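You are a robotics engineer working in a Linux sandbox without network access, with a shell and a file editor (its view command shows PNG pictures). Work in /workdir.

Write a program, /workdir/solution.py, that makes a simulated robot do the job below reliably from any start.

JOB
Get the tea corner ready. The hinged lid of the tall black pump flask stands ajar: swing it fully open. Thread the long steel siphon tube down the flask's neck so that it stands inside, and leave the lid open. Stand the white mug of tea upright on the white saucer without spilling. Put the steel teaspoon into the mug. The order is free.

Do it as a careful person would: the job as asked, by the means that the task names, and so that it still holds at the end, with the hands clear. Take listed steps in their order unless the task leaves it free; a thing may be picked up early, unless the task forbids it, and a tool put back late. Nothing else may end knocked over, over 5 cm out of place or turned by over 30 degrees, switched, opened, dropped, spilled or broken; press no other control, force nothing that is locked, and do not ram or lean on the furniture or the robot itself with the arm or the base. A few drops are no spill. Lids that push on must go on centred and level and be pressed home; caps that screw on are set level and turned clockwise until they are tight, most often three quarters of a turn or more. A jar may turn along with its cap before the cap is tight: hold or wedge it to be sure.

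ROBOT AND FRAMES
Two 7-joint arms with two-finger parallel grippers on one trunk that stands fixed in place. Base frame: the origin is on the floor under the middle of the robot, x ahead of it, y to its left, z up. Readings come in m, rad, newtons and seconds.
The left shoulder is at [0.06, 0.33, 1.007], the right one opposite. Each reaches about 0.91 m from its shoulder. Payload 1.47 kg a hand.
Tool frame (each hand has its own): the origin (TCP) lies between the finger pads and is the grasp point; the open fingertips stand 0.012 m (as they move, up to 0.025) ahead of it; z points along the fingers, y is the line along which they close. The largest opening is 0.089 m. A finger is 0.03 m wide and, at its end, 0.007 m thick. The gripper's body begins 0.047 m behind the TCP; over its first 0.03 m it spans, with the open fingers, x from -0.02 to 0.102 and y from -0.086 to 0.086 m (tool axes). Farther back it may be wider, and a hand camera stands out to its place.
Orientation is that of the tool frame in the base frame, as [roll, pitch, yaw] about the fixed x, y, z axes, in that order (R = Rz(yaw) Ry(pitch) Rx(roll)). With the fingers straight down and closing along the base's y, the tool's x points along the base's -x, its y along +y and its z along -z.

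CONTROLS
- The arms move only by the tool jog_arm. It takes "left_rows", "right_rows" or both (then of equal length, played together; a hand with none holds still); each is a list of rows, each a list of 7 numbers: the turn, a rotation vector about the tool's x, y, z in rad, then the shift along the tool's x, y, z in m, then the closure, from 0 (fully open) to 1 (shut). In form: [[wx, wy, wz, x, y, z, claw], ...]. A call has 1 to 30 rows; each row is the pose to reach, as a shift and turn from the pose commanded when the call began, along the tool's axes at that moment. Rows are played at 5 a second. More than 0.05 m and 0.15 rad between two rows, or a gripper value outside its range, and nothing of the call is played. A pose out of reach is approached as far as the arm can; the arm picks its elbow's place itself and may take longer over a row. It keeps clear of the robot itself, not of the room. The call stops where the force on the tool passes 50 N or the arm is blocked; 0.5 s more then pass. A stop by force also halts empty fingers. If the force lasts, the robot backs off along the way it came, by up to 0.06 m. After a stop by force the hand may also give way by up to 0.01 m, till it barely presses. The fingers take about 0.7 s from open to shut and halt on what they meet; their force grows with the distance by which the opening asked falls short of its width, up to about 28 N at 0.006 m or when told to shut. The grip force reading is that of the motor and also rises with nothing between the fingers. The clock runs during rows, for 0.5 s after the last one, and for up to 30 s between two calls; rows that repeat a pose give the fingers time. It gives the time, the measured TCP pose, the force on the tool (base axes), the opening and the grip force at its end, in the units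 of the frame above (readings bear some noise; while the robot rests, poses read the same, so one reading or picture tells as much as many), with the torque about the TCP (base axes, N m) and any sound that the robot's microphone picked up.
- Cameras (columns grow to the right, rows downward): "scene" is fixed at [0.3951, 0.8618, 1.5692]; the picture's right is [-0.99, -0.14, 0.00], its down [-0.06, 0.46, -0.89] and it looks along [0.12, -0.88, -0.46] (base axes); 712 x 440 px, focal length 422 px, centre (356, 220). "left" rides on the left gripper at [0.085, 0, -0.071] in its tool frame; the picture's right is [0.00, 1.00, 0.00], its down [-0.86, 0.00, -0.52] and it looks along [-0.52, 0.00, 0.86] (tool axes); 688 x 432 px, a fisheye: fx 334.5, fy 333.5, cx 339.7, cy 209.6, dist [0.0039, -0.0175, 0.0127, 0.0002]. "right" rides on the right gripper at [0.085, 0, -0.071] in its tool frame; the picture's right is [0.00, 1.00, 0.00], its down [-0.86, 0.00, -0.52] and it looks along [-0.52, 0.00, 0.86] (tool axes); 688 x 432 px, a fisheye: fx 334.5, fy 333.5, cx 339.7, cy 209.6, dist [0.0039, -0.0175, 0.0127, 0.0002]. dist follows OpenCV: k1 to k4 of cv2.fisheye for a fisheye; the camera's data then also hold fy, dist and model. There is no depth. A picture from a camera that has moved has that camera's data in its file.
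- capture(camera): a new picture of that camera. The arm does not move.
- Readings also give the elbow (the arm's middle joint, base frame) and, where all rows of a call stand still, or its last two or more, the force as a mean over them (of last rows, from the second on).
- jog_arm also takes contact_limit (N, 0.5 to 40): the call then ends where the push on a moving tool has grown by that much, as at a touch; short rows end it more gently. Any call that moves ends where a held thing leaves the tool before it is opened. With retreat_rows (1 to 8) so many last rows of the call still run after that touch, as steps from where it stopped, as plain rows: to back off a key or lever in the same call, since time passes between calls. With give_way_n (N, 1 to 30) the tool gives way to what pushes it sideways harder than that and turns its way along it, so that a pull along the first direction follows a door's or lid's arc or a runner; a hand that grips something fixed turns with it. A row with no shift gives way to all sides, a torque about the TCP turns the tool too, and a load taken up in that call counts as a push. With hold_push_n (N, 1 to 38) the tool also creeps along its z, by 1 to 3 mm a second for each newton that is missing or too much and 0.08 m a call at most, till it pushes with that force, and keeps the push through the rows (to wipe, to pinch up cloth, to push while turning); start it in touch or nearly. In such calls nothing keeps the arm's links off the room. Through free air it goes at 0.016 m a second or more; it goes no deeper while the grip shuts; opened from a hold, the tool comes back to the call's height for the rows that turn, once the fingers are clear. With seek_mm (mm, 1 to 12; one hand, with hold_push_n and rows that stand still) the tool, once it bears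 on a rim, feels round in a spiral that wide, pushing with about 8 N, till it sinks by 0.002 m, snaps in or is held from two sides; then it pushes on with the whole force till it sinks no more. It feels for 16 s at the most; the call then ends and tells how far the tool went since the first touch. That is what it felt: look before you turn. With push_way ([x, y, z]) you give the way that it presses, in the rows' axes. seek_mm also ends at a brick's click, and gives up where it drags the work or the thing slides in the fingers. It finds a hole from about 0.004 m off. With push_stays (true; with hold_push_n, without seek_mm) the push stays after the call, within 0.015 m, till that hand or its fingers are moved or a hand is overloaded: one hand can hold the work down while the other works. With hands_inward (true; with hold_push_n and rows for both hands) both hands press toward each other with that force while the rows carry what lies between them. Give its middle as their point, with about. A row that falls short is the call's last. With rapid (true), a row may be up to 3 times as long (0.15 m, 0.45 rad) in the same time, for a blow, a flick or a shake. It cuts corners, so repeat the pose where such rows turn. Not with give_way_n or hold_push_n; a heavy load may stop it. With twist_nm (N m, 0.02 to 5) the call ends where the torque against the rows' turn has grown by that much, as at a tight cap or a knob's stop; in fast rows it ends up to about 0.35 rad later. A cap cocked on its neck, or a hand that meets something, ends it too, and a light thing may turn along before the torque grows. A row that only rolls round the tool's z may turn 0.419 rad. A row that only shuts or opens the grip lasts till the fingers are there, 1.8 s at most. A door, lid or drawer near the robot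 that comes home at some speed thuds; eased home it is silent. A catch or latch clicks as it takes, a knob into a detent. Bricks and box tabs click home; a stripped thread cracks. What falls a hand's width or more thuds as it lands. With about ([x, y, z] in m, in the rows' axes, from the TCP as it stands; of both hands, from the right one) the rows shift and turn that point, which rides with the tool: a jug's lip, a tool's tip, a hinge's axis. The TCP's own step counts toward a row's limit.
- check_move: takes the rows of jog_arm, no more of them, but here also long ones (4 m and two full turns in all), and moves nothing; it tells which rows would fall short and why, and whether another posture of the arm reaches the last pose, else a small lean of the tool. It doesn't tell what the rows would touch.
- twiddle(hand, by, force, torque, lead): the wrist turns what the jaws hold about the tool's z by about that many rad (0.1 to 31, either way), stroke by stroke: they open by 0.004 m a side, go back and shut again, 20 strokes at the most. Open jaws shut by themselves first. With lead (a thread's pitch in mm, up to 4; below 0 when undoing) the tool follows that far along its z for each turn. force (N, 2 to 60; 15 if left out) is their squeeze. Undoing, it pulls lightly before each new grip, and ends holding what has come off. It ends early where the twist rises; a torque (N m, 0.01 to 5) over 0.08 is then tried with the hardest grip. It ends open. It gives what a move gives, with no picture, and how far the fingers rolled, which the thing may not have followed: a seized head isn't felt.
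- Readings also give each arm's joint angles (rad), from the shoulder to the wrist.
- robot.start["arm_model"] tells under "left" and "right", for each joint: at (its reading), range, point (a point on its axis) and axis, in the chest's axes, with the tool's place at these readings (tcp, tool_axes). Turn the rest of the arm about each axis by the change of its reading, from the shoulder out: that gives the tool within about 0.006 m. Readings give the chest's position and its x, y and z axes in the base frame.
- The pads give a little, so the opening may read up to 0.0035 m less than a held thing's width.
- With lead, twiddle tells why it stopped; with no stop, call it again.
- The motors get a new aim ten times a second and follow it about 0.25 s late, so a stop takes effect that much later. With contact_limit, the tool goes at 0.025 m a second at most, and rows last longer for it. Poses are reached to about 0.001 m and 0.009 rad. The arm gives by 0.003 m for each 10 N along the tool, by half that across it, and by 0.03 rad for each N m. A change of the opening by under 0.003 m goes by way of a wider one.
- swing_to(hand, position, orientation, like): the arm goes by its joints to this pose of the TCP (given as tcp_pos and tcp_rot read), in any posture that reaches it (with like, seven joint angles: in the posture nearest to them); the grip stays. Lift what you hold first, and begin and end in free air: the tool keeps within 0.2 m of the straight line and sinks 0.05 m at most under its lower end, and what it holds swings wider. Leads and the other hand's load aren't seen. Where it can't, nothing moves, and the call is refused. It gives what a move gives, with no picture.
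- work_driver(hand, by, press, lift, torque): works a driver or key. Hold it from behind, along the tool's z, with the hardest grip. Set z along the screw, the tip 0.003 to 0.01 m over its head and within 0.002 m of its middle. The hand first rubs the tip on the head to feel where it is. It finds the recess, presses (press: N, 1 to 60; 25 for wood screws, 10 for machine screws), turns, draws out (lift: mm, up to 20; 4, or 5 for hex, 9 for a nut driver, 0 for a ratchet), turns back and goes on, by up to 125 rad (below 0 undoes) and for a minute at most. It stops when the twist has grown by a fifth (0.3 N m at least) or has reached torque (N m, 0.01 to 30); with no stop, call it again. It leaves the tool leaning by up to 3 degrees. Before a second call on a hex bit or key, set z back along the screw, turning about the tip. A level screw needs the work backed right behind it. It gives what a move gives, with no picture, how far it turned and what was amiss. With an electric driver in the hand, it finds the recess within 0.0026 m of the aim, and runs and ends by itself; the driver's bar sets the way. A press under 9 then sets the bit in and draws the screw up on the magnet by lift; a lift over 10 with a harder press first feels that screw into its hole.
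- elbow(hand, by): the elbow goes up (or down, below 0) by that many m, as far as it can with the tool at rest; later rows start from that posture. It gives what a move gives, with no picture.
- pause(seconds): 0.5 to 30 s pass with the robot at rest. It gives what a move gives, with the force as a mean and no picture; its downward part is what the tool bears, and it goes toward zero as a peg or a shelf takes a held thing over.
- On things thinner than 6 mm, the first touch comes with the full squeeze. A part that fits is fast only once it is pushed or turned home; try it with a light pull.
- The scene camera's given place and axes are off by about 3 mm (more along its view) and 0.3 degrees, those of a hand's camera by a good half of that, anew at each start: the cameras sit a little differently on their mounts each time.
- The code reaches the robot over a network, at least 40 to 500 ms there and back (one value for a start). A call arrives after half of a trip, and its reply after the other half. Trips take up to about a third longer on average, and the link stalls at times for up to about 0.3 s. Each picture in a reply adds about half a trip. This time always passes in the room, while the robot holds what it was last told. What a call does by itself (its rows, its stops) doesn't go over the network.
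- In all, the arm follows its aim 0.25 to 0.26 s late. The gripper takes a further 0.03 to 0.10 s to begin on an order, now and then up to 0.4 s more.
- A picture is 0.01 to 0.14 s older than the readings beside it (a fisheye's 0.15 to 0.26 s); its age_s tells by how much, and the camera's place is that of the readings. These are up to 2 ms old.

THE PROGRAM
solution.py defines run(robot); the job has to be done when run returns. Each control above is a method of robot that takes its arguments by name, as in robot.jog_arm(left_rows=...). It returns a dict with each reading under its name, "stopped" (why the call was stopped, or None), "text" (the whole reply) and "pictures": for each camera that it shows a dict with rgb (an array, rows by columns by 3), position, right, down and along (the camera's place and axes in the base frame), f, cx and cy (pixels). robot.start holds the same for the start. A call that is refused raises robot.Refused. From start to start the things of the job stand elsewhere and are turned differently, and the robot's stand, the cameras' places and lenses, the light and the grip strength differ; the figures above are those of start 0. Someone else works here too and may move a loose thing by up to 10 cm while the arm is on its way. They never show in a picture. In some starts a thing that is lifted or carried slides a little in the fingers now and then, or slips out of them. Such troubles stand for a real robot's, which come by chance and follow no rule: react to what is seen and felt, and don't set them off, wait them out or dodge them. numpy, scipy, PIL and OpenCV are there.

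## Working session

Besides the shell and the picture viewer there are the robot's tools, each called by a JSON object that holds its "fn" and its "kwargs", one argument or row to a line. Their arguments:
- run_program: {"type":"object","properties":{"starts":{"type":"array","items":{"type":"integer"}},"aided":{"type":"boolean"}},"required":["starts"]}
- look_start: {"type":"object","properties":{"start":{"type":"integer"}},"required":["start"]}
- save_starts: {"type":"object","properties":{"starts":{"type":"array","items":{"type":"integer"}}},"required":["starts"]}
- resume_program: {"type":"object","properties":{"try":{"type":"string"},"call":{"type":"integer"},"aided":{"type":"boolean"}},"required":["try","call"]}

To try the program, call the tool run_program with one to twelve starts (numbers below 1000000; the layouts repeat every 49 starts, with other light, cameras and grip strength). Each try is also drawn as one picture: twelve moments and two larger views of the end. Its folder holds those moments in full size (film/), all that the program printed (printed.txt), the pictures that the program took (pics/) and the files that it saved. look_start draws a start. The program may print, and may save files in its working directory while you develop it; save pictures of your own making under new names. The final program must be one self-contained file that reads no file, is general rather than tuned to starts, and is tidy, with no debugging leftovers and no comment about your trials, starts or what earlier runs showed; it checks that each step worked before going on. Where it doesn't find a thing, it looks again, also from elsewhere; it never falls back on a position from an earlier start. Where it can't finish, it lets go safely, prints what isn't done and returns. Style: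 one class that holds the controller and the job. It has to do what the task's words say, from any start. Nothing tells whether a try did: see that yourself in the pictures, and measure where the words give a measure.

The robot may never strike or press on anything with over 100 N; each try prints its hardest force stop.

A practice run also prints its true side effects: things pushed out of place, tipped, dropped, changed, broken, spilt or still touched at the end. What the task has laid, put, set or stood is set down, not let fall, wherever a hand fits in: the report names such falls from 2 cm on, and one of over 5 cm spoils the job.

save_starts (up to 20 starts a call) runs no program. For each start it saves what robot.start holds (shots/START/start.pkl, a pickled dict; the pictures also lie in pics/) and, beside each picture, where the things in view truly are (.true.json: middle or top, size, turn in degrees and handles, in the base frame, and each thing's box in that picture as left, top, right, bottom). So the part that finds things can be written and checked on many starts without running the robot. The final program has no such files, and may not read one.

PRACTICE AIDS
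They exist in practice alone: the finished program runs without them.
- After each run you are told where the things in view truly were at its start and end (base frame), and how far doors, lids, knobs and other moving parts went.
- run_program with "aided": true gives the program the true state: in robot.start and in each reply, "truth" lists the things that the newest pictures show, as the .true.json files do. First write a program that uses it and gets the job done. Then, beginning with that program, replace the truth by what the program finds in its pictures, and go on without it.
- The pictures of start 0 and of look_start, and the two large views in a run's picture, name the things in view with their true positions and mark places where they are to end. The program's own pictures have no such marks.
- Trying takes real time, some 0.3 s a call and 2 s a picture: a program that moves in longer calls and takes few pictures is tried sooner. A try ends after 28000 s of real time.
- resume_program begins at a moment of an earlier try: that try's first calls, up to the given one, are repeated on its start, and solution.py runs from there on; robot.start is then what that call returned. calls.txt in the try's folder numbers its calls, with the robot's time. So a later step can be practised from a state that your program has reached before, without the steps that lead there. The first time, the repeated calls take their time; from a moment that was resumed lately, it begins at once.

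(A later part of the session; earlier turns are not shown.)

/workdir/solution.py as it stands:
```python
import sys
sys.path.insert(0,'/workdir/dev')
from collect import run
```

```bash
cd /workdir; wc -l dev/parts/*.py; cat dev/parts/0_head.py; cat dev/build.py
```

```text
  106 dev/parts/0_head.py
  433 dev/parts/1_core.py
  117 dev/parts/2a_sight.py
  147 dev/parts/2b_things.py
   52 dev/parts/2c_flask.py
  413 dev/parts/3_job.py
 1268 total
"""Gets the tea corner ready: lid open, siphon in the flask, mug on the saucer, spoon in the mug."""
from types import SimpleNamespace

import cv2
import numpy as np
from scipy.spatial.transform import Rotation

HANDS = ("left", "right")
X, Y, Z = np.eye(3)
COUNTER = 0.900

# The kitchen's fittings, measured from the corner where the counter's front edge meets the side wall.
# A box is (x0, x1, y0, y1, z0, z1), a post is (x, y, radius, z0, z1).
ROOM_BOXES = {
    "counter": [(0.0, 0.7, 0.0, 2.5, 0.0, COUNTER)],
    "walls": [(-1.5, 0.8, -0.3, -0.015, 0.0, 2.6), (0.0, 0.7, -0.1, 0.005, 0.0, 0.985), (0.56, 0.9, -0.3, 2.5, 0.0, 2.6)],
    "cabinet": [(-0.03, 0.7, -0.1, 0.335, 1.497, 2.6)],
    "tap": [(0.40, 0.6, 0.82, 1.17, COUNTER, 1.26)],
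}
ROOM_POSTS = {
    "bottles": [(0.376, 0.534, 0.044, COUNTER, 1.13), (0.376, 0.534, 0.025, 1.13, 1.197),
                (0.453, 0.608, 0.044, COUNTER, 1.197), (0.523, 0.503, 0.044, COUNTER, 1.197),
                (0.478, 0.700, 0.056, COUNTER, 1.125)],
}
# Where the granite ends: (from, to, way onto the granite, way off it).
GRANITE_BORDERS = [
    ((0.0, 0.03, 0.888), (0.0, 0.72, 0.888), (1, 0, 0.3), (-0.5, 0, -1)),
    ((0.02, -0.015, 0.983), (0.5, -0.015, 0.983), (0, 1, -0.5), (0, -0.5, 1)),
    ((0.07, 0.768, COUNTER), (0.4, 0.768, COUNTER), (0, -1, 0), (0, 1, 0)),
    ((0.027, 0.82, COUNTER), (0.027, 1.2, COUNTER), (-0.5, 0, 0), (1, 0, 0)),
]

# Balls that enclose the right arm, stretched upright: (link, x, y, z from the shoulder, radius).
ARM_BALLS = np.array([
    (1, 0, .095, 0, .055), (1, 0, .09, .12, .052), (1, 0, .045, .125, .054), (1, 0, 0, .14, .056),
    (1, 0, 0, .19, .052), (2, .02, 0, .24, .052), (2, .052, 0, .293, .056), (2, .052, -.045, .293, .05),
    (3, .052, -.09, .293, .05), (3, .012, -.095, .335, .044), (3, -.025, -.085, .38, .048),
    (3, -.025, -.04, .385, .048), (3, -.025, 0, .40, .05), (3, -.025, 0, .45, .046),
    (4, -.025, 0, .50, .046), (4, -.025, -.04, .54, .044), (4, -.025, -.075, .585, .04),
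    (4, -.025, -.07, .635, .046), (5, -.025, -.03, .635, .044), (5, -.025, 0, .635, .046),
    (5, -.065, 0, .635, .046)])
# Balls that enclose the hand's camera, its body and the wrist's end, in the tool frame.
HAND_BALLS = np.array([
    (.089, 0, -.088, .026), (.055, 0, -.11, .016), (-.041, 0, -.10, .026), (-.041, 0, -.118, .026),
    *[(x, y, -.057, .011) for x in (-.012, .012) for y in (-.041, -.014, .014, .041)],
    (0, 0, -.074, .025), (0, .029, -.074, .025), (0, -.029, -.074, .025), (0, .021, -.10, .033),
    (0, -.021, -.10, .033), (0, .011, -.135, .039), (0, -.011, -.135, .039), (0, 0, -.165, .044),
    (0, 0, -.205, .044), (0, 0, -.25, .048)])
CAMERA_AT = np.array([0.085, 0.0, -0.071])
CAMERA_SQUINT = 0.34
WIDEST = 0.089
FAR = 0.05
PIXEL = 0.00125
# How like a thing a spot looks: by chance, enough for a closer look, and beyond doubt.
CHANCE, LIKELY, SURE = 0.25, 0.42, 0.62
# What may stand between a camera and each thing, or be taken for it.
HIDERS = {"mug": ("bottles", "flask", "lid"), "saucer": ("bottles", "flask", "lid", "mug"),
          "siphon": ("bottles", "flask", "lid", "mug"), "spoon": ("bottles", "flask", "lid", "mug", "siphon")}

# The flask, in a frame on the floor under its axis with x toward the spout; the lid, in a frame on its hinge.
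FLASK_POSTS = [(0, 0, .072, COUNTER, 1.148)]
FLASK_BOXES = [(.06, .135, -.027, .027, 1.125, 1.177), (.023, .06, -.006, .006, 1.175, 1.193),
               (-.107, -.06, -.011, .011, .99, 1.13), (-.08, -.056, -.02, .02, 1.14, 1.187)]
LID_POSTS = [(.068, 0, .067, 0, .04), (.068, 0, .024, -.014, .048)]
LID_BOXES = [(.12, .165, -.027, .027, .005, .035), (.16, .198, -.022, .022, .005, .02)]
# Their outlines: (radius, z) of body, steel band, collar, lid and plunger; half the corners of handle, spout and beak.
FLASK_RINGS = [[(.071, .901), (.069, .92), (.0677, 1.01), (.0662, 1.1116)], [(.072, 1.1116), (.072, 1.13)],
               [(.0668, 1.13), (.0636, 1.1762)], [(.063, 0), (.063, .0274), (.0506, .039), (.032, .0434)],
               [(.0214, 0), (.0214, -.008)]]
FLASK_HALVES = [[(x, .0045, z) for x in xs for z in zs] for xs, zs in
                [((-.066, -.097), (.997, 1.005)), ((-.094, -.102), (1.002, 1.117)), ((-.066, -.097), (1.114, 1.122))]]
FLASK_HALVES += [[(x, y, z) for x, y, zs in sections for z in zs] for sections in
                 [[(.06, .025, (1.14, 1.1744)), (.1114, .0176, (1.14, 1.1744)), (.13, .011, (1.136, 1.1706))],
                  [(.12, .027, (.0044, .03)), (.152, .021, (.006, .019)), (.194, .014, (.005,))]]]
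DARK = [0.5, 25]
HINGE = np.array([-0.068, 0.0, 1.179])
LID_OPEN, LID_SLACK = np.radians(95), np.radians(3)
NECK = 1.150

# The siphon, in a frame on its flange with z from the tip to the head: (z, radius) of balls that enclose it.
SIPHON_BALLS = np.array([(0, 0, z, r) for z, r in [(.016, .02), (-.006, .026), (-.02, .017)]]
                        + [(0, 0, z, .007) for z in np.linspace(-.04, -.205, 10)])
SIPHON_LENGTH, SIPHON_WIDTH, SIPHON_SEAT, SIPHON_OPENING = 0.2105, 0.047, 0.016, 0.064
SIPHON_LYING = (0, 0, 0.0245), Rotation.from_euler("y", 84.3, degrees=True).as_matrix()
RISES = (0.0, 0.008, 0.016, 0.03, 0.045, 0.06, 0.08, 0.11)
RISE_COSTS = (0.0, 0.3, 0.6, 1.4, 2.6, 4.5, 7.0, 10.0)
MUG_RADIUS, MUG_HEIGHT, MUG_CARRY = 0.0385, 0.089, 0.042
MUG_HANDLE = np.array([(.044, 0, .074), (.053, 0, .074), (.061, 0, .071), (.067, 0, .063), (.069, 0, .052),
                       (.069, 0, .042), (.066, 0, .032), (.059, 0, .025), (.05, 0, .021)])
MUG_BALLS = np.array([(0, 0, .03, .042), (0, 0, .06, .042), (.058, 0, .05, .024)])
SAUCER_RADIUS, SAUCER_HEIGHT, SAUCER_FLOOR = 0.081, 0.021, 0.006
SPOON_LENGTH, SPOON_OPENING = 0.140, 0.036
SPOON_BALLS = np.array([(x, 0, .008, r) for x, r in [(-.06, .01), (-.02, .008), (.005, .008), (.03, .012), (.052, .018)]])


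class Trouble(Exception):
    """A step did not go as it should."""


class NoWay(Trouble):
    """No safe way was found for a move."""


class TeaCorner:
    """The controller and the job."""

import glob,sys
def source(): return ''.join(open(f).read() for f in sorted(glob.glob('/workdir/dev/parts/*.py')))
if __name__=='__main__':
    s=source(); open('/workdir/dev/sol.py','w').write(s)
    if len(sys.argv)>1: open('/workdir/solution.py','w').write(s)
```

```bash
cd /workdir; cat dev/parts/1_core.py
```

```text
    def __init__(self, robot):
        self.robot = robot
        self.now = robot.start
        self.rng = np.random.default_rng(0)
        self.chest = np.array(self.now["chest position"], float)
        self.chain = {hand: self.read_chain(hand) for hand in HANDS}
        self.aim = {hand: self.tool(hand) for hand in HANDS}
        self.claw = {hand: 0.0 for hand in HANDS}
        self.load = {hand: np.zeros((0, 4)) for hand in HANDS}
        self.solids, self.places = {}, {}
        self.siphon_shifted = False
        self.resting = {hand: True for hand in HANDS}
        self.trunk = [self.post(-0.10, 0.0, 0.035, 0.7, 1.55), self.box(-0.14, 0.01, -0.09, 0.09, 1.49, 1.60),
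                      self.box(-0.17, 0.17, -0.48, 0.48, 0.0, 0.745)]

    # ---------------------------------------------------------------- geometry

    @staticmethod
    def unit(v):
        v = np.asarray(v, float)
        return v / np.linalg.norm(v, axis=-1, keepdims=True)

    @staticmethod
    def mesh(*choices):
        """All combinations of the choices, as one flat array for each."""
        return [part.ravel() for part in np.meshgrid(*choices)]

    @staticmethod
    def bearing(angle):
        return np.stack([np.cos(angle), np.sin(angle), np.zeros_like(angle, float)], -1)

    @staticmethod
    def pose(place=(0, 0, 0), axes=np.eye(3)):
        """4 x 4 poses from places and rotation matrices."""
        place = np.asarray(place, float)
        T = np.zeros(np.broadcast_shapes(place.shape[:-1], axes.shape[:-2]) + (4, 4))
        T[..., :3, :3], T[..., :3, 3], T[..., 3, 3] = axes, place, 1
        return T

    @staticmethod
    def spin(axis, angle):
        """Rotation matrices about unit axes."""
        turn = np.asarray(angle, float)[..., None] * axis
        return Rotation.from_rotvec(turn.reshape(-1, 3)).as_matrix().reshape(turn.shape + (3,))

    @classmethod
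    def facing(cls, heading, pitch, roll=0.0):
        """Tool axes with the fingers at this heading and pitch below level; at no roll the camera is beneath."""
        return cls.spin(Z, heading) @ cls.spin(Y, np.asarray(pitch) + np.pi / 2) @ cls.spin(Z, roll)

    @staticmethod
    def shifted(T, by):
        T = np.array(T, float)
        T[..., :3, 3] += by
        return T

    @staticmethod
    def carry(T, points):
        """Points of a pose's own frame, in the base frame."""
        return np.asarray(points, float) @ np.swapaxes(T[..., :3, :3], -1, -2) + (
            T[..., None, :3, 3] if T.ndim > 2 else T[:3, 3])

    @staticmethod
    def apart(A, B):
        """Distance and angle between two poses."""
        cosine = (np.trace(A[:3, :3].T @ B[:3, :3]) - 1) / 2
        return np.linalg.norm(A[:3, 3] - B[:3, 3]), np.arccos(np.clip(cosine, -1, 1))

    @classmethod
    def between(cls, A, B, count):
        """Evenly spaced poses after A, ending at B."""
        turn = Rotation.from_matrix(A[:3, :3].T @ B[:3, :3]).as_rotvec()
        part = np.arange(1, count + 1)[:, None] / count
        poses = np.tile(np.eye(4), (count, 1, 1))
        poses[:, :3, :3] = A[:3, :3] @ Rotation.from_rotvec(part * turn).as_matrix()
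        poses[:, :3, 3] = A[:3, 3] + part * (B[:3, 3] - A[:3, 3])
        return poses

    @classmethod
    def trace(cls, poses, step, turn):
        """The way through these poses in short steps, without its first pose."""
        parts = []
        for A, B in zip(poses[:-1], poses[1:]):
            distance, angle = cls.apart(A, B)
            parts.append(cls.between(A, B, int(np.ceil(max(distance / step, angle / turn, 1.0) - 1e-6))))
        return np.concatenate(parts)

    def climb(self, score, rows, spread, rounds, brood, shrink=0.8):
        """Betters each row of parameters by random steps that shrink; gives the rows and their scores, best first."""
        rows, values, each = np.array(rows, float), score(rows), np.arange(len(rows))
        for k in range(rounds):
            steps = self.rng.normal(0, 1, (len(rows), brood, rows.shape[1])) * self.rng.uniform(0.2, 1.2, (brood, 1))
            tries = rows[:, None] + steps * spread * shrink ** k
            scores = score(tries.reshape(-1, rows.shape[1])).reshape(len(rows), brood)
            better = scores.max(1) > values
            rows[better], values[better] = tries[each, scores.argmax(1)][better], scores.max(1)[better]
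        order = np.argsort(-values)
        return rows[order], values[order]

    # ---------------------------------------------------------------- solids to keep clear of

    @classmethod
    def box(cls, x0, x1, y0, y1, z0, z1, frame=np.eye(4)):
        low, high = np.array([x0, y0, z0]), np.array([x1, y1, z1])
        return frame @ cls.pose((low + high) / 2), (high - low) / 2, None

    @classmethod
    def post(cls, x, y, radius, z0, z1, frame=np.eye(4), bore=None):
        middle = 0.0 if bore is None else (radius + bore) / 2
        return frame @ cls.pose((x, y, (z0 + z1) / 2)), np.array([radius - middle, (z1 - z0) / 2]), middle

    @staticmethod
    def gap(solids, centres, radii):
        """For each group of balls, the distance to the nearest solid, up to FAR."""
        groups = np.ascontiguousarray(centres.reshape(-1, *centres.shape[-2:]).T, np.float32)
        radii, least = np.float32(radii)[:, None], np.full(groups.shape[2], FAR)
        low, high = (groups - radii).min(1).T - FAR, (groups + radii).max(1).T + FAR
        for frame, half, middle in solids:
            extent = np.abs(frame[:3, :3]) @ (half if middle is None else half[[0, 0, 1]] + (middle, middle, 0))
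            near = ((low < frame[:3, 3] + extent) & (high > frame[:3, 3] - extent)).all(1)
            if near.any():
                x, y, z = np.float32(frame[:3, :3].T) @ (groups[..., near].reshape(3, -1) - np.float32(frame[:3, 3:]))
                sides = (x, y, z) if middle is None else (np.sqrt(x * x + y * y) - float(middle), z)
                parts = [np.abs(side) - float(size) for side, size in zip(sides, half)]
                outside = np.sqrt(sum(np.maximum(part, 0) ** 2 for part in parts))
                gaps = (outside + np.minimum(np.maximum.reduce(parts), 0)).reshape(len(radii), -1) - radii
                least[near] = np.minimum(least[near], gaps.min(0))
        return least.reshape(centres.shape[:-2])

    def scenery(self, skip=()):
        return [solid for name, solids in self.solids.items() if name not in skip for solid in solids]

    def furnish(self, corner):
        self.corner = np.array([corner[0], corner[1], 0.0])
        frame = self.pose(self.corner)
        for name, boxes in ROOM_BOXES.items():
            self.solids[name] = [self.box(*sizes, frame) for sizes in boxes]
        for name, posts in ROOM_POSTS.items():
            self.solids[name] = [self.post(*sizes, frame) for sizes in posts]

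    # ---------------------------------------------------------------- the arms' model

    def read_chain(self, hand):
        """The arm's joint lines, tool pose and balls with all joints at zero."""
        model = self.now["arm_model"][hand]
        lines = np.stack([np.c_[self.unit(model["axis"]), np.zeros(7)], np.c_[model["point"] + self.chest, np.ones(7)]], 2)
        links = self.links(self.twists(lines), -np.array([model["at"]]))[0]
        tool = self.pose(model["tcp"] + self.chest, Rotation.from_matrix(np.transpose(model["tool_axes"])).as_matrix())
        lines = links @ lines
        return SimpleNamespace(
            lines=lines, twists=self.twists(lines), tool=links[6] @ tool, range=np.array(model["range"]),
            base=lines[0, :3, 1], shoulder=lines[1, :3, 1],
            balls=lines[0, :3, 1] + ARM_BALLS[:, 1:4] * (1, 1 if hand == "right" else -1, 1))

    @staticmethod
    def twists(lines):
        twists = np.zeros((len(lines), 4, 4))
        twists[:, :3, :3] = np.cross(np.eye(3), lines[:, None, :3, 0])
        twists[:, :3, 3] = np.cross(lines[:, :3, 1], lines[:, :3, 0])
        return twists

    @staticmethod
    def links(twists, q):
        """How far each link has moved from the posture of these twists, for rows of joint angles."""
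        terms = np.stack([np.broadcast_to(np.eye(4), twists.shape), twists, twists @ twists], 1).reshape(7, 3, 16)
        links = (np.stack([np.ones_like(q.T), np.sin(q.T), 1 - np.cos(q.T)], 2) @ terms).reshape(7, -1, 4, 4)
        for k in range(1, 7):
            links[k] = links[k - 1] @ links[k]
        return np.swapaxes(links, 0, 1)

    def tool_at(self, hand, q):
        return self.links(self.chain[hand].twists, q)[:, 6] @ self.chain[hand].tool

    def solve(self, hand, q, goals, rounds):
        """Joint angles for the goals by least joint motion, as the arm itself finds them, and which are met."""
        chain, q, unmet = self.chain[hand], q.copy(), np.arange(len(q))
        for k in range(rounds + 1):
            links = self.links(chain.twists, q[unmet])
            tool = links[:, 6] @ chain.tool
            turn = goals[unmet, :3, :3] @ np.swapaxes(tool[:, :3, :3], 1, 2)
            axis = (turn - np.swapaxes(turn, 1, 2))[:, [2, 0, 1], [1, 2, 0]]
            sine = np.linalg.norm(axis, axis=1) + 1e-12
            angle = np.arctan2(sine, np.trace(turn, axis1=1, axis2=2) - 1)
            error = np.c_[goals[unmet, :3, 3] - tool[:, :3, 3], axis * (angle / sine)[:, None]]
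            off = np.linalg.norm(error, axis=1) > 5e-4
            unmet = unmet[off]
            if k == rounds or not len(unmet):
                return q, np.bincount(unmet, minlength=len(q)) == 0
            axes, points = np.moveaxis(links[off, :, :3] @ chain.lines, -1, 0)
            Jt = np.concatenate([np.cross(axes, tool[off, None, :3, 3] - points), axes], 2)
            step = (Jt @ np.linalg.solve(np.swapaxes(Jt, 1, 2) @ Jt + 2e-4 * np.eye(6), error[off, :, None]))[..., 0]
            step *= np.minimum(1, 0.5 / (np.abs(step).max(1, keepdims=True) + 1e-9))
            q[unmet] = np.clip(q[unmet] + step, *chain.range.T)

    def follow(self, hand, q, ways):
        """The postures that arms starting at q pass through along their ways, and which ways can be followed."""
        postures, good = [], np.ones(len(q), bool)
        for k in range(ways.shape[1]):
            after, met = self.solve(hand, q, ways[:, k], 5)
            good &= met & (np.abs(after - q).max(1) < 0.6)
            q = after
            postures.append(q)
        return np.stack(postures, 1), good

    def slack(self, hand, q):
        """How far the joints are from their ends, and the elbow from being stretched."""
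        limits = self.chain[hand].range
        return np.minimum(np.minimum(q - limits[:, 0], limits[:, 1] - q).min(-1), q[..., 3] - 0.50)

    def spare_reach(self, poses, hands=HANDS):
        """Roughly how much farther than to these tool poses the nearest of these hands could reach."""
        wrists = poses[..., :3, 3] - 0.246 * poses[..., :3, 2]
        return 0.71 - np.min([np.linalg.norm(wrists - self.chain[hand].shoulder, axis=-1) for hand in hands], 0)

    @staticmethod
    def fingertip(opening):
        """How far the fingertips stand ahead of the TCP at this opening."""
        return np.sqrt(0.055 ** 2 - (opening / 2 - 0.009) ** 2) - 0.0295

    def finger_balls(self, opening):
        tip, half, part = self.fingertip(opening), opening / 2, max(opening, 0.0) / WIDEST
        balls = [(x, half + 0.0035, tip - back, 0.0045) for x, back in
                 ((-0.011, 0.004), (0, 0.004), (0.011, 0.004), (-0.011, 0.014), (0.011, 0.014))]
        balls += [(x, half + 0.007, tip - back, 0.009) for x in (-0.007, 0.007) for back in (0.022, 0.036)]
        knuckle = np.array([0, 0.043 + 0.034 * part ** 0.75, -0.040 - 0.028 * part ** 1.6, 0.012])
        balls += [knuckle, (knuckle + (0, half + 0.007, tip - 0.046, 0.014)) / 2]
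        return np.concatenate([np.array(balls) * (1, side, 1, 1) for side in (-1, 1)])

    def hand_balls(self, hand, opening=None):
        opening = self.opening(hand) if opening is None else opening
        return np.concatenate([HAND_BALLS, self.finger_balls(opening), self.load[hand]])

    def hand_gap(self, poses, balls, solids):
        return self.gap(solids, self.carry(poses, balls[:, :3]), balls[:, 3])

    def arm_balls(self, hand, q):
        chain = self.chain[hand]
        links = self.links(chain.twists, q)
        moved = links[:, ARM_BALLS[:, 0].astype(int), :3]
        return (moved[..., :3] @ chain.balls[..., None])[..., 0] + moved[..., 3], links[:, 6] @ chain.tool

    @staticmethod
    def ball_gap(centres, radii, others, other_radii):
        """For each group of balls, the distance to the nearest of the other balls."""
        centres, others = np.float32(centres), np.float32(others)
        gaps = centres @ np.swapaxes(-2 * others, -1, -2)
        gaps += (centres ** 2).sum(-1)[..., None] + 1e-5
        gaps += (others ** 2).sum(-1)[..., None, :]
        return (np.sqrt(gaps, out=gaps) - np.float32(radii[:, None] + other_radii)).min((1, 2))

    def arm_gap(self, hand, q, balls, solids, alone=False):
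        """The arm's least distance to the solids, and that of arm and hand to the robot itself."""
        arm, tool = self.arm_balls(hand, q)
        grip, upper = self.carry(tool, balls[:, :3]), ARM_BALLS[:, 0] < 4
        centres, radii = np.concatenate([arm, grip], 1), np.r_[ARM_BALLS[:, 4], balls[:, 3]]
        columns = [self.post(*chain.base[:2], 0.065, 0.7, 1.06) for chain in self.chain.values()]
        body = [self.gap(self.trunk, centres, radii) - 0.01, self.gap(columns, centres[:, 5:], radii[5:]),
                self.ball_gap(grip, balls[:, 3], arm[:, upper], ARM_BALLS[upper, 4]),
                self.ball_gap(grip[:, :1], balls[:1, 3], arm[:, ~upper], ARM_BALLS[~upper, 4]) + 0.01]
        if not alone:
            other = self.other(hand)
            (far,), (far_tool,) = self.arm_balls(other, self.joints(other)[None])
            far_grip = self.hand_balls(other)
            body.append(self.ball_gap(centres, radii, np.r_[far, self.carry(far_tool, far_grip[:, :3])],
                                      np.r_[ARM_BALLS[:, 4], far_grip[:, 3]]))
        return np.minimum(self.gap(solids, arm, ARM_BALLS[:, 4]), np.minimum.reduce(body) - 0.015)

    # ---------------------------------------------------------------- planning

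    def rate(self, hand, along, balls, alone=False):
        """The worth of runs of postures, from the room and the joint travel that they leave, and which are safe."""
        room = self.arm_gap(hand, along.reshape(-1, 7), balls, self.scenery(), alone).reshape(along.shape[:2]).min(1)
        slack = self.slack(hand, along).min(1)
        return np.minimum(room, 0.035) / 0.035 + np.minimum(slack, 0.35) / 0.35, (room > 0.003) & (slack > 0.04)

    def postures(self, hand, ways, balls, alone=False):
        """First postures from which the arm can follow these tool ways: the ways' indices, postures and worths."""
        limits, seeds = self.chain[hand].range, int(np.clip(1200 // max(len(ways), 1), 8, 200))
        q = self.rng.uniform(limits[:, 0] * 0.8, limits[:, 1] * 0.8, (len(ways), seeds, 7))
        q[:, :seeds // 2] = self.joints(hand) + self.rng.normal(0, 0.5, (len(ways), seeds // 2, 7))
        q[:, 0] = self.joints(hand)
        index = np.repeat(np.arange(len(ways)), seeds)
        q, met = self.solve(hand, q.reshape(-1, 7), ways[index, 0], 25)
        met &= self.slack(hand, q) > 0.04
        met[met] = self.rate(hand, q[met, None], balls, alone)[1]
        along, good = self.follow(hand, q[met], ways[index[met]])
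        index, along = index[met][good], along[good]
        worth, safe = self.rate(hand, along, balls, alone)
        return index[safe], along[safe, 0], worth[safe]

    def routes(self, hand, goals, bends, ways, balls):
        """Tool routes toward the goal postures, with their worths and which are safe.

        A row of bends bows a route in joint space, and shifts the tool early, midway and late.
        """
        start, own, part = self.joints(hand), self.hand_balls(hand), np.linspace(0, 1, 41)
        done = np.interp(part, (0, 0.12, 0.88, 1), (0, 0.04, 0.96, 1))[:, None]
        q = start + done * (goals[:, None] - start) + np.sin(np.pi * done) * bends[:, None, :7]
        shifts = np.array([np.interp(part, (0, 0.15, 0.5, 0.85, 1), knot) for knot in np.eye(5)[1:4]]).T
        poses = self.shifted(self.tool_at(hand, q.reshape(-1, 7)).reshape(len(goals), -1, 4, 4),
                             0.15 * shifts @ bends[:, 7:].reshape(-1, 3, 3))
        gaps, places = self.hand_gap(poses, own, self.scenery()), poses[..., :3, 3]
        need = np.minimum.reduce([np.full(gaps.shape, 0.022)] + [
            np.minimum(gaps[:, [end]] - 0.003, 0.010) + 0.06 * np.linalg.norm(places - places[:, [end]], axis=-1)
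            for end in (0, -1)])
        lack = np.maximum(need - gaps, 0)
        along, good = self.follow(hand, np.tile(start, (len(goals), 1)), np.concatenate([poses[:, 1:], ways[:, 1:]], 1))
        (going, clear), (there, safe) = self.rate(hand, along[:, 3:39:2], own), self.rate(hand, along[:, 39:], balls)
        worth = (there + 0.4 * (going - 2) - 0.1 * np.linalg.norm(np.diff(along[:, :40], axis=1), axis=-1).sum(1)
                 - 30 * lack.max(1) - 100 * lack.mean(1) - 1.0 * ~good)
        return poses[:, 1:], worth, good & clear & safe & ~lack.any(1)

    def plan(self, hand, ways, merit=0.0, balls=None):
        """Picks one of the tool ways and breeds a free route to its start: (way's index, route), or None."""
        balls, best, bred = self.hand_balls(hand) if balls is None else balls, None, []
        index, goals, hope = self.postures(hand, ways, balls)
        merit = np.broadcast_to(merit, len(ways))[index]
        hope = hope + merit - 0.1 * np.linalg.norm(goals - self.joints(hand), axis=1)
        order = np.argsort(-hope)
        backs = np.zeros((len(order), 16))
        backs[:, 7:10], backs[:, 13:] = -0.3 * self.aim[hand][:3, 2], -0.5 * ways[index, 0, :3, 2]
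        tries = [(goal, backs[goal] * back) for goal in order[:32] for back in (0, 1)]
        for generation in range(20 if len(order) else 0):
            picked, bends = (np.array(part) for part in zip(*tries))
            routes, worth, safe = self.routes(hand, goals[picked], bends, ways[index[picked]], balls)
            worth += merit[picked]
            k = np.argmax(worth + 1000 * safe)
            if safe[k] and (best is None or worth[k] > best[0]):
                best = worth[k], index[picked[k]], routes[k]
            if best and best[0] > hope.max() - 0.3 - 0.15 * generation:
                break
            bred = sorted(bred + list(zip(worth + safe, tries)), key=lambda entry: -entry[0])[:12]
            tries = [(goal, bend + self.rng.normal(0, spread, 16) * (self.rng.random(16) < 0.5))
                     for _, (goal, bend) in bred for spread in (0.1, 0.2, 0.3, 0.5)]
            tries += [(goal, backs[goal] + self.rng.normal(0, 0.3, 16)) for goal in self.rng.choice(order[:200], 16)]
        return best and best[1:]

    def can_follow(self, hand, poses):
        """Whether the arm can move straight through these poses from where it is."""
        way = self.trace([self.aim[hand], *poses], 0.02, 0.1)
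        along, good = self.follow(hand, self.joints(hand)[None], way[None])
        return good[0] and self.arm_gap(hand, along[0], self.hand_balls(hand), self.scenery()).min() > -0.004

    # ---------------------------------------------------------------- readings and moves

    @staticmethod
    def other(hand):
        return "left" if hand == "right" else "right"

    def tool(self, hand):
        return self.pose(self.now[hand + "_tcp_pos"], Rotation.from_euler("xyz", self.now[hand + "_tcp_rot"]).as_matrix())

    def joints(self, hand):
        return np.array(self.now[hand + "_joint angles"], float)

    def opening(self, hand):
        return float(self.now[hand + "_opening"])

    def settle(self, hand, reply, aim):
        """Takes a move's readings; tells whether the hand got where it was sent."""
        self.now = reply
        self.resting[hand] = False
        distance, angle = self.apart(aim, self.tool(hand))
        close = not reply["stopped"] and distance < 0.004 and angle < 0.03
        self.aim[hand] = aim if close else self.tool(hand)
        return not reply["stopped"] and distance < 0.012 and angle < 0.08

    def jog(self, hand, poses, step=0.03, turn=0.12, **options):
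        """Moves the tool straight from pose to pose; tells whether it arrived without a stop."""
        way = self.trace([self.aim[hand], *poses], step, turn)
        for part in np.array_split(way, int(np.ceil(len(way) / 30))):
            own = np.linalg.inv(self.aim[hand]) @ part
            rows = np.c_[Rotation.from_matrix(own[:, :3, :3]).as_rotvec(), own[:, :3, 3],
                         np.full(len(own), self.claw[hand])]
            if not self.settle(hand, self.robot.jog_arm(**{hand + "_rows": rows.tolist()}, **options), part[-1]):
                return False
        return True

    def set_fingers(self, hand, opening):
        claw = float(np.clip(1 - opening / WIDEST, 0, 1))
        if claw != self.claw[hand]:
            self.claw[hand] = claw
            self.jog(hand, [self.aim[hand]] * 2)

    def move(self, hand, poses, step=0.03, turn=0.12):
        if not self.jog(hand, poses, step, turn):
            raise Trouble(f"the {hand} hand did not get where it was sent ({self.now['stopped'] or 'out of reach'})")

    def travel(self, hand, route):
        """Follows a planned route, gently with a load, leaving out poses that lie too close together."""
        kept, (step, turn) = [self.aim[hand]], (0.025, 0.1) if len(self.load[hand]) else (0.04, 0.13)
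        for pose, after in zip(route[:-1], route[1:]):
            distance, angle = self.apart(kept[-1], after)
            if distance > step or angle > turn:
                kept.append(pose)
        self.move(hand, kept[1:] + [route[-1]], step, turn)

    def prospects(self, hand, ways, balls):
        """Each way's worth for this hand if the other arm makes room; -inf where it cannot follow."""
        best = np.full(len(ways), -np.inf)
        index, _, worth = self.postures(hand, ways, balls, alone=True)
        np.maximum.at(best, index, worth)
        return best

    def approach(self, ways, merits, opening, purpose):
        """Brings a hand to the start of one of the ways, by their merits for each hand; gives the hand and the way's index."""
        merits = {hand: np.broadcast_to(merit, len(ways)) for hand, merit in merits.items()}
        worth = {hand: np.max(merit + self.prospects(hand, ways, self.hand_balls(hand, opening)), initial=-np.inf)
                 - 0.3 * self.resting[hand] if len(merits) > 1 else 0.0 for hand, merit in merits.items()}
        for hand in sorted(worth, key=worth.get, reverse=True):
            if np.isfinite(worth[hand]):
                self.rest(self.other(hand))
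                if opening is not None:
                    self.set_fingers(hand, opening)
                usable = np.flatnonzero(np.isfinite(merits[hand]))
                found = self.plan(hand, ways[usable], merits[hand][usable])
                if found:
                    self.travel(hand, found[1])
                    return hand, usable[found[0]]
        raise NoWay(f"no safe way found {purpose}")

    def rest(self, hand):
        """Parks a hand on its own side, off the counter."""
        if self.resting[hand]:
            return
        rand, side = self.rng.uniform, 1 if hand == "left" else -1
        places = rand((0.05, 0.3, 1.05), (0.32, 0.65, 1.3), (200, 3)) * (1, side, 1)
        poses = self.pose(places, self.facing(rand(-np.pi, np.pi, 200), rand(1.2, np.pi / 2, 200)))
        poses = poses[self.hand_gap(poses, self.hand_balls(hand), self.scenery()) > 0.04]
        found = self.plan(hand, poses[:, None], 8 * np.minimum(self.corner[0] - 0.12 - poses[:, 0, 3], 0))
        if found:
            self.travel(hand, found[1])
            self.resting[hand] = True
```

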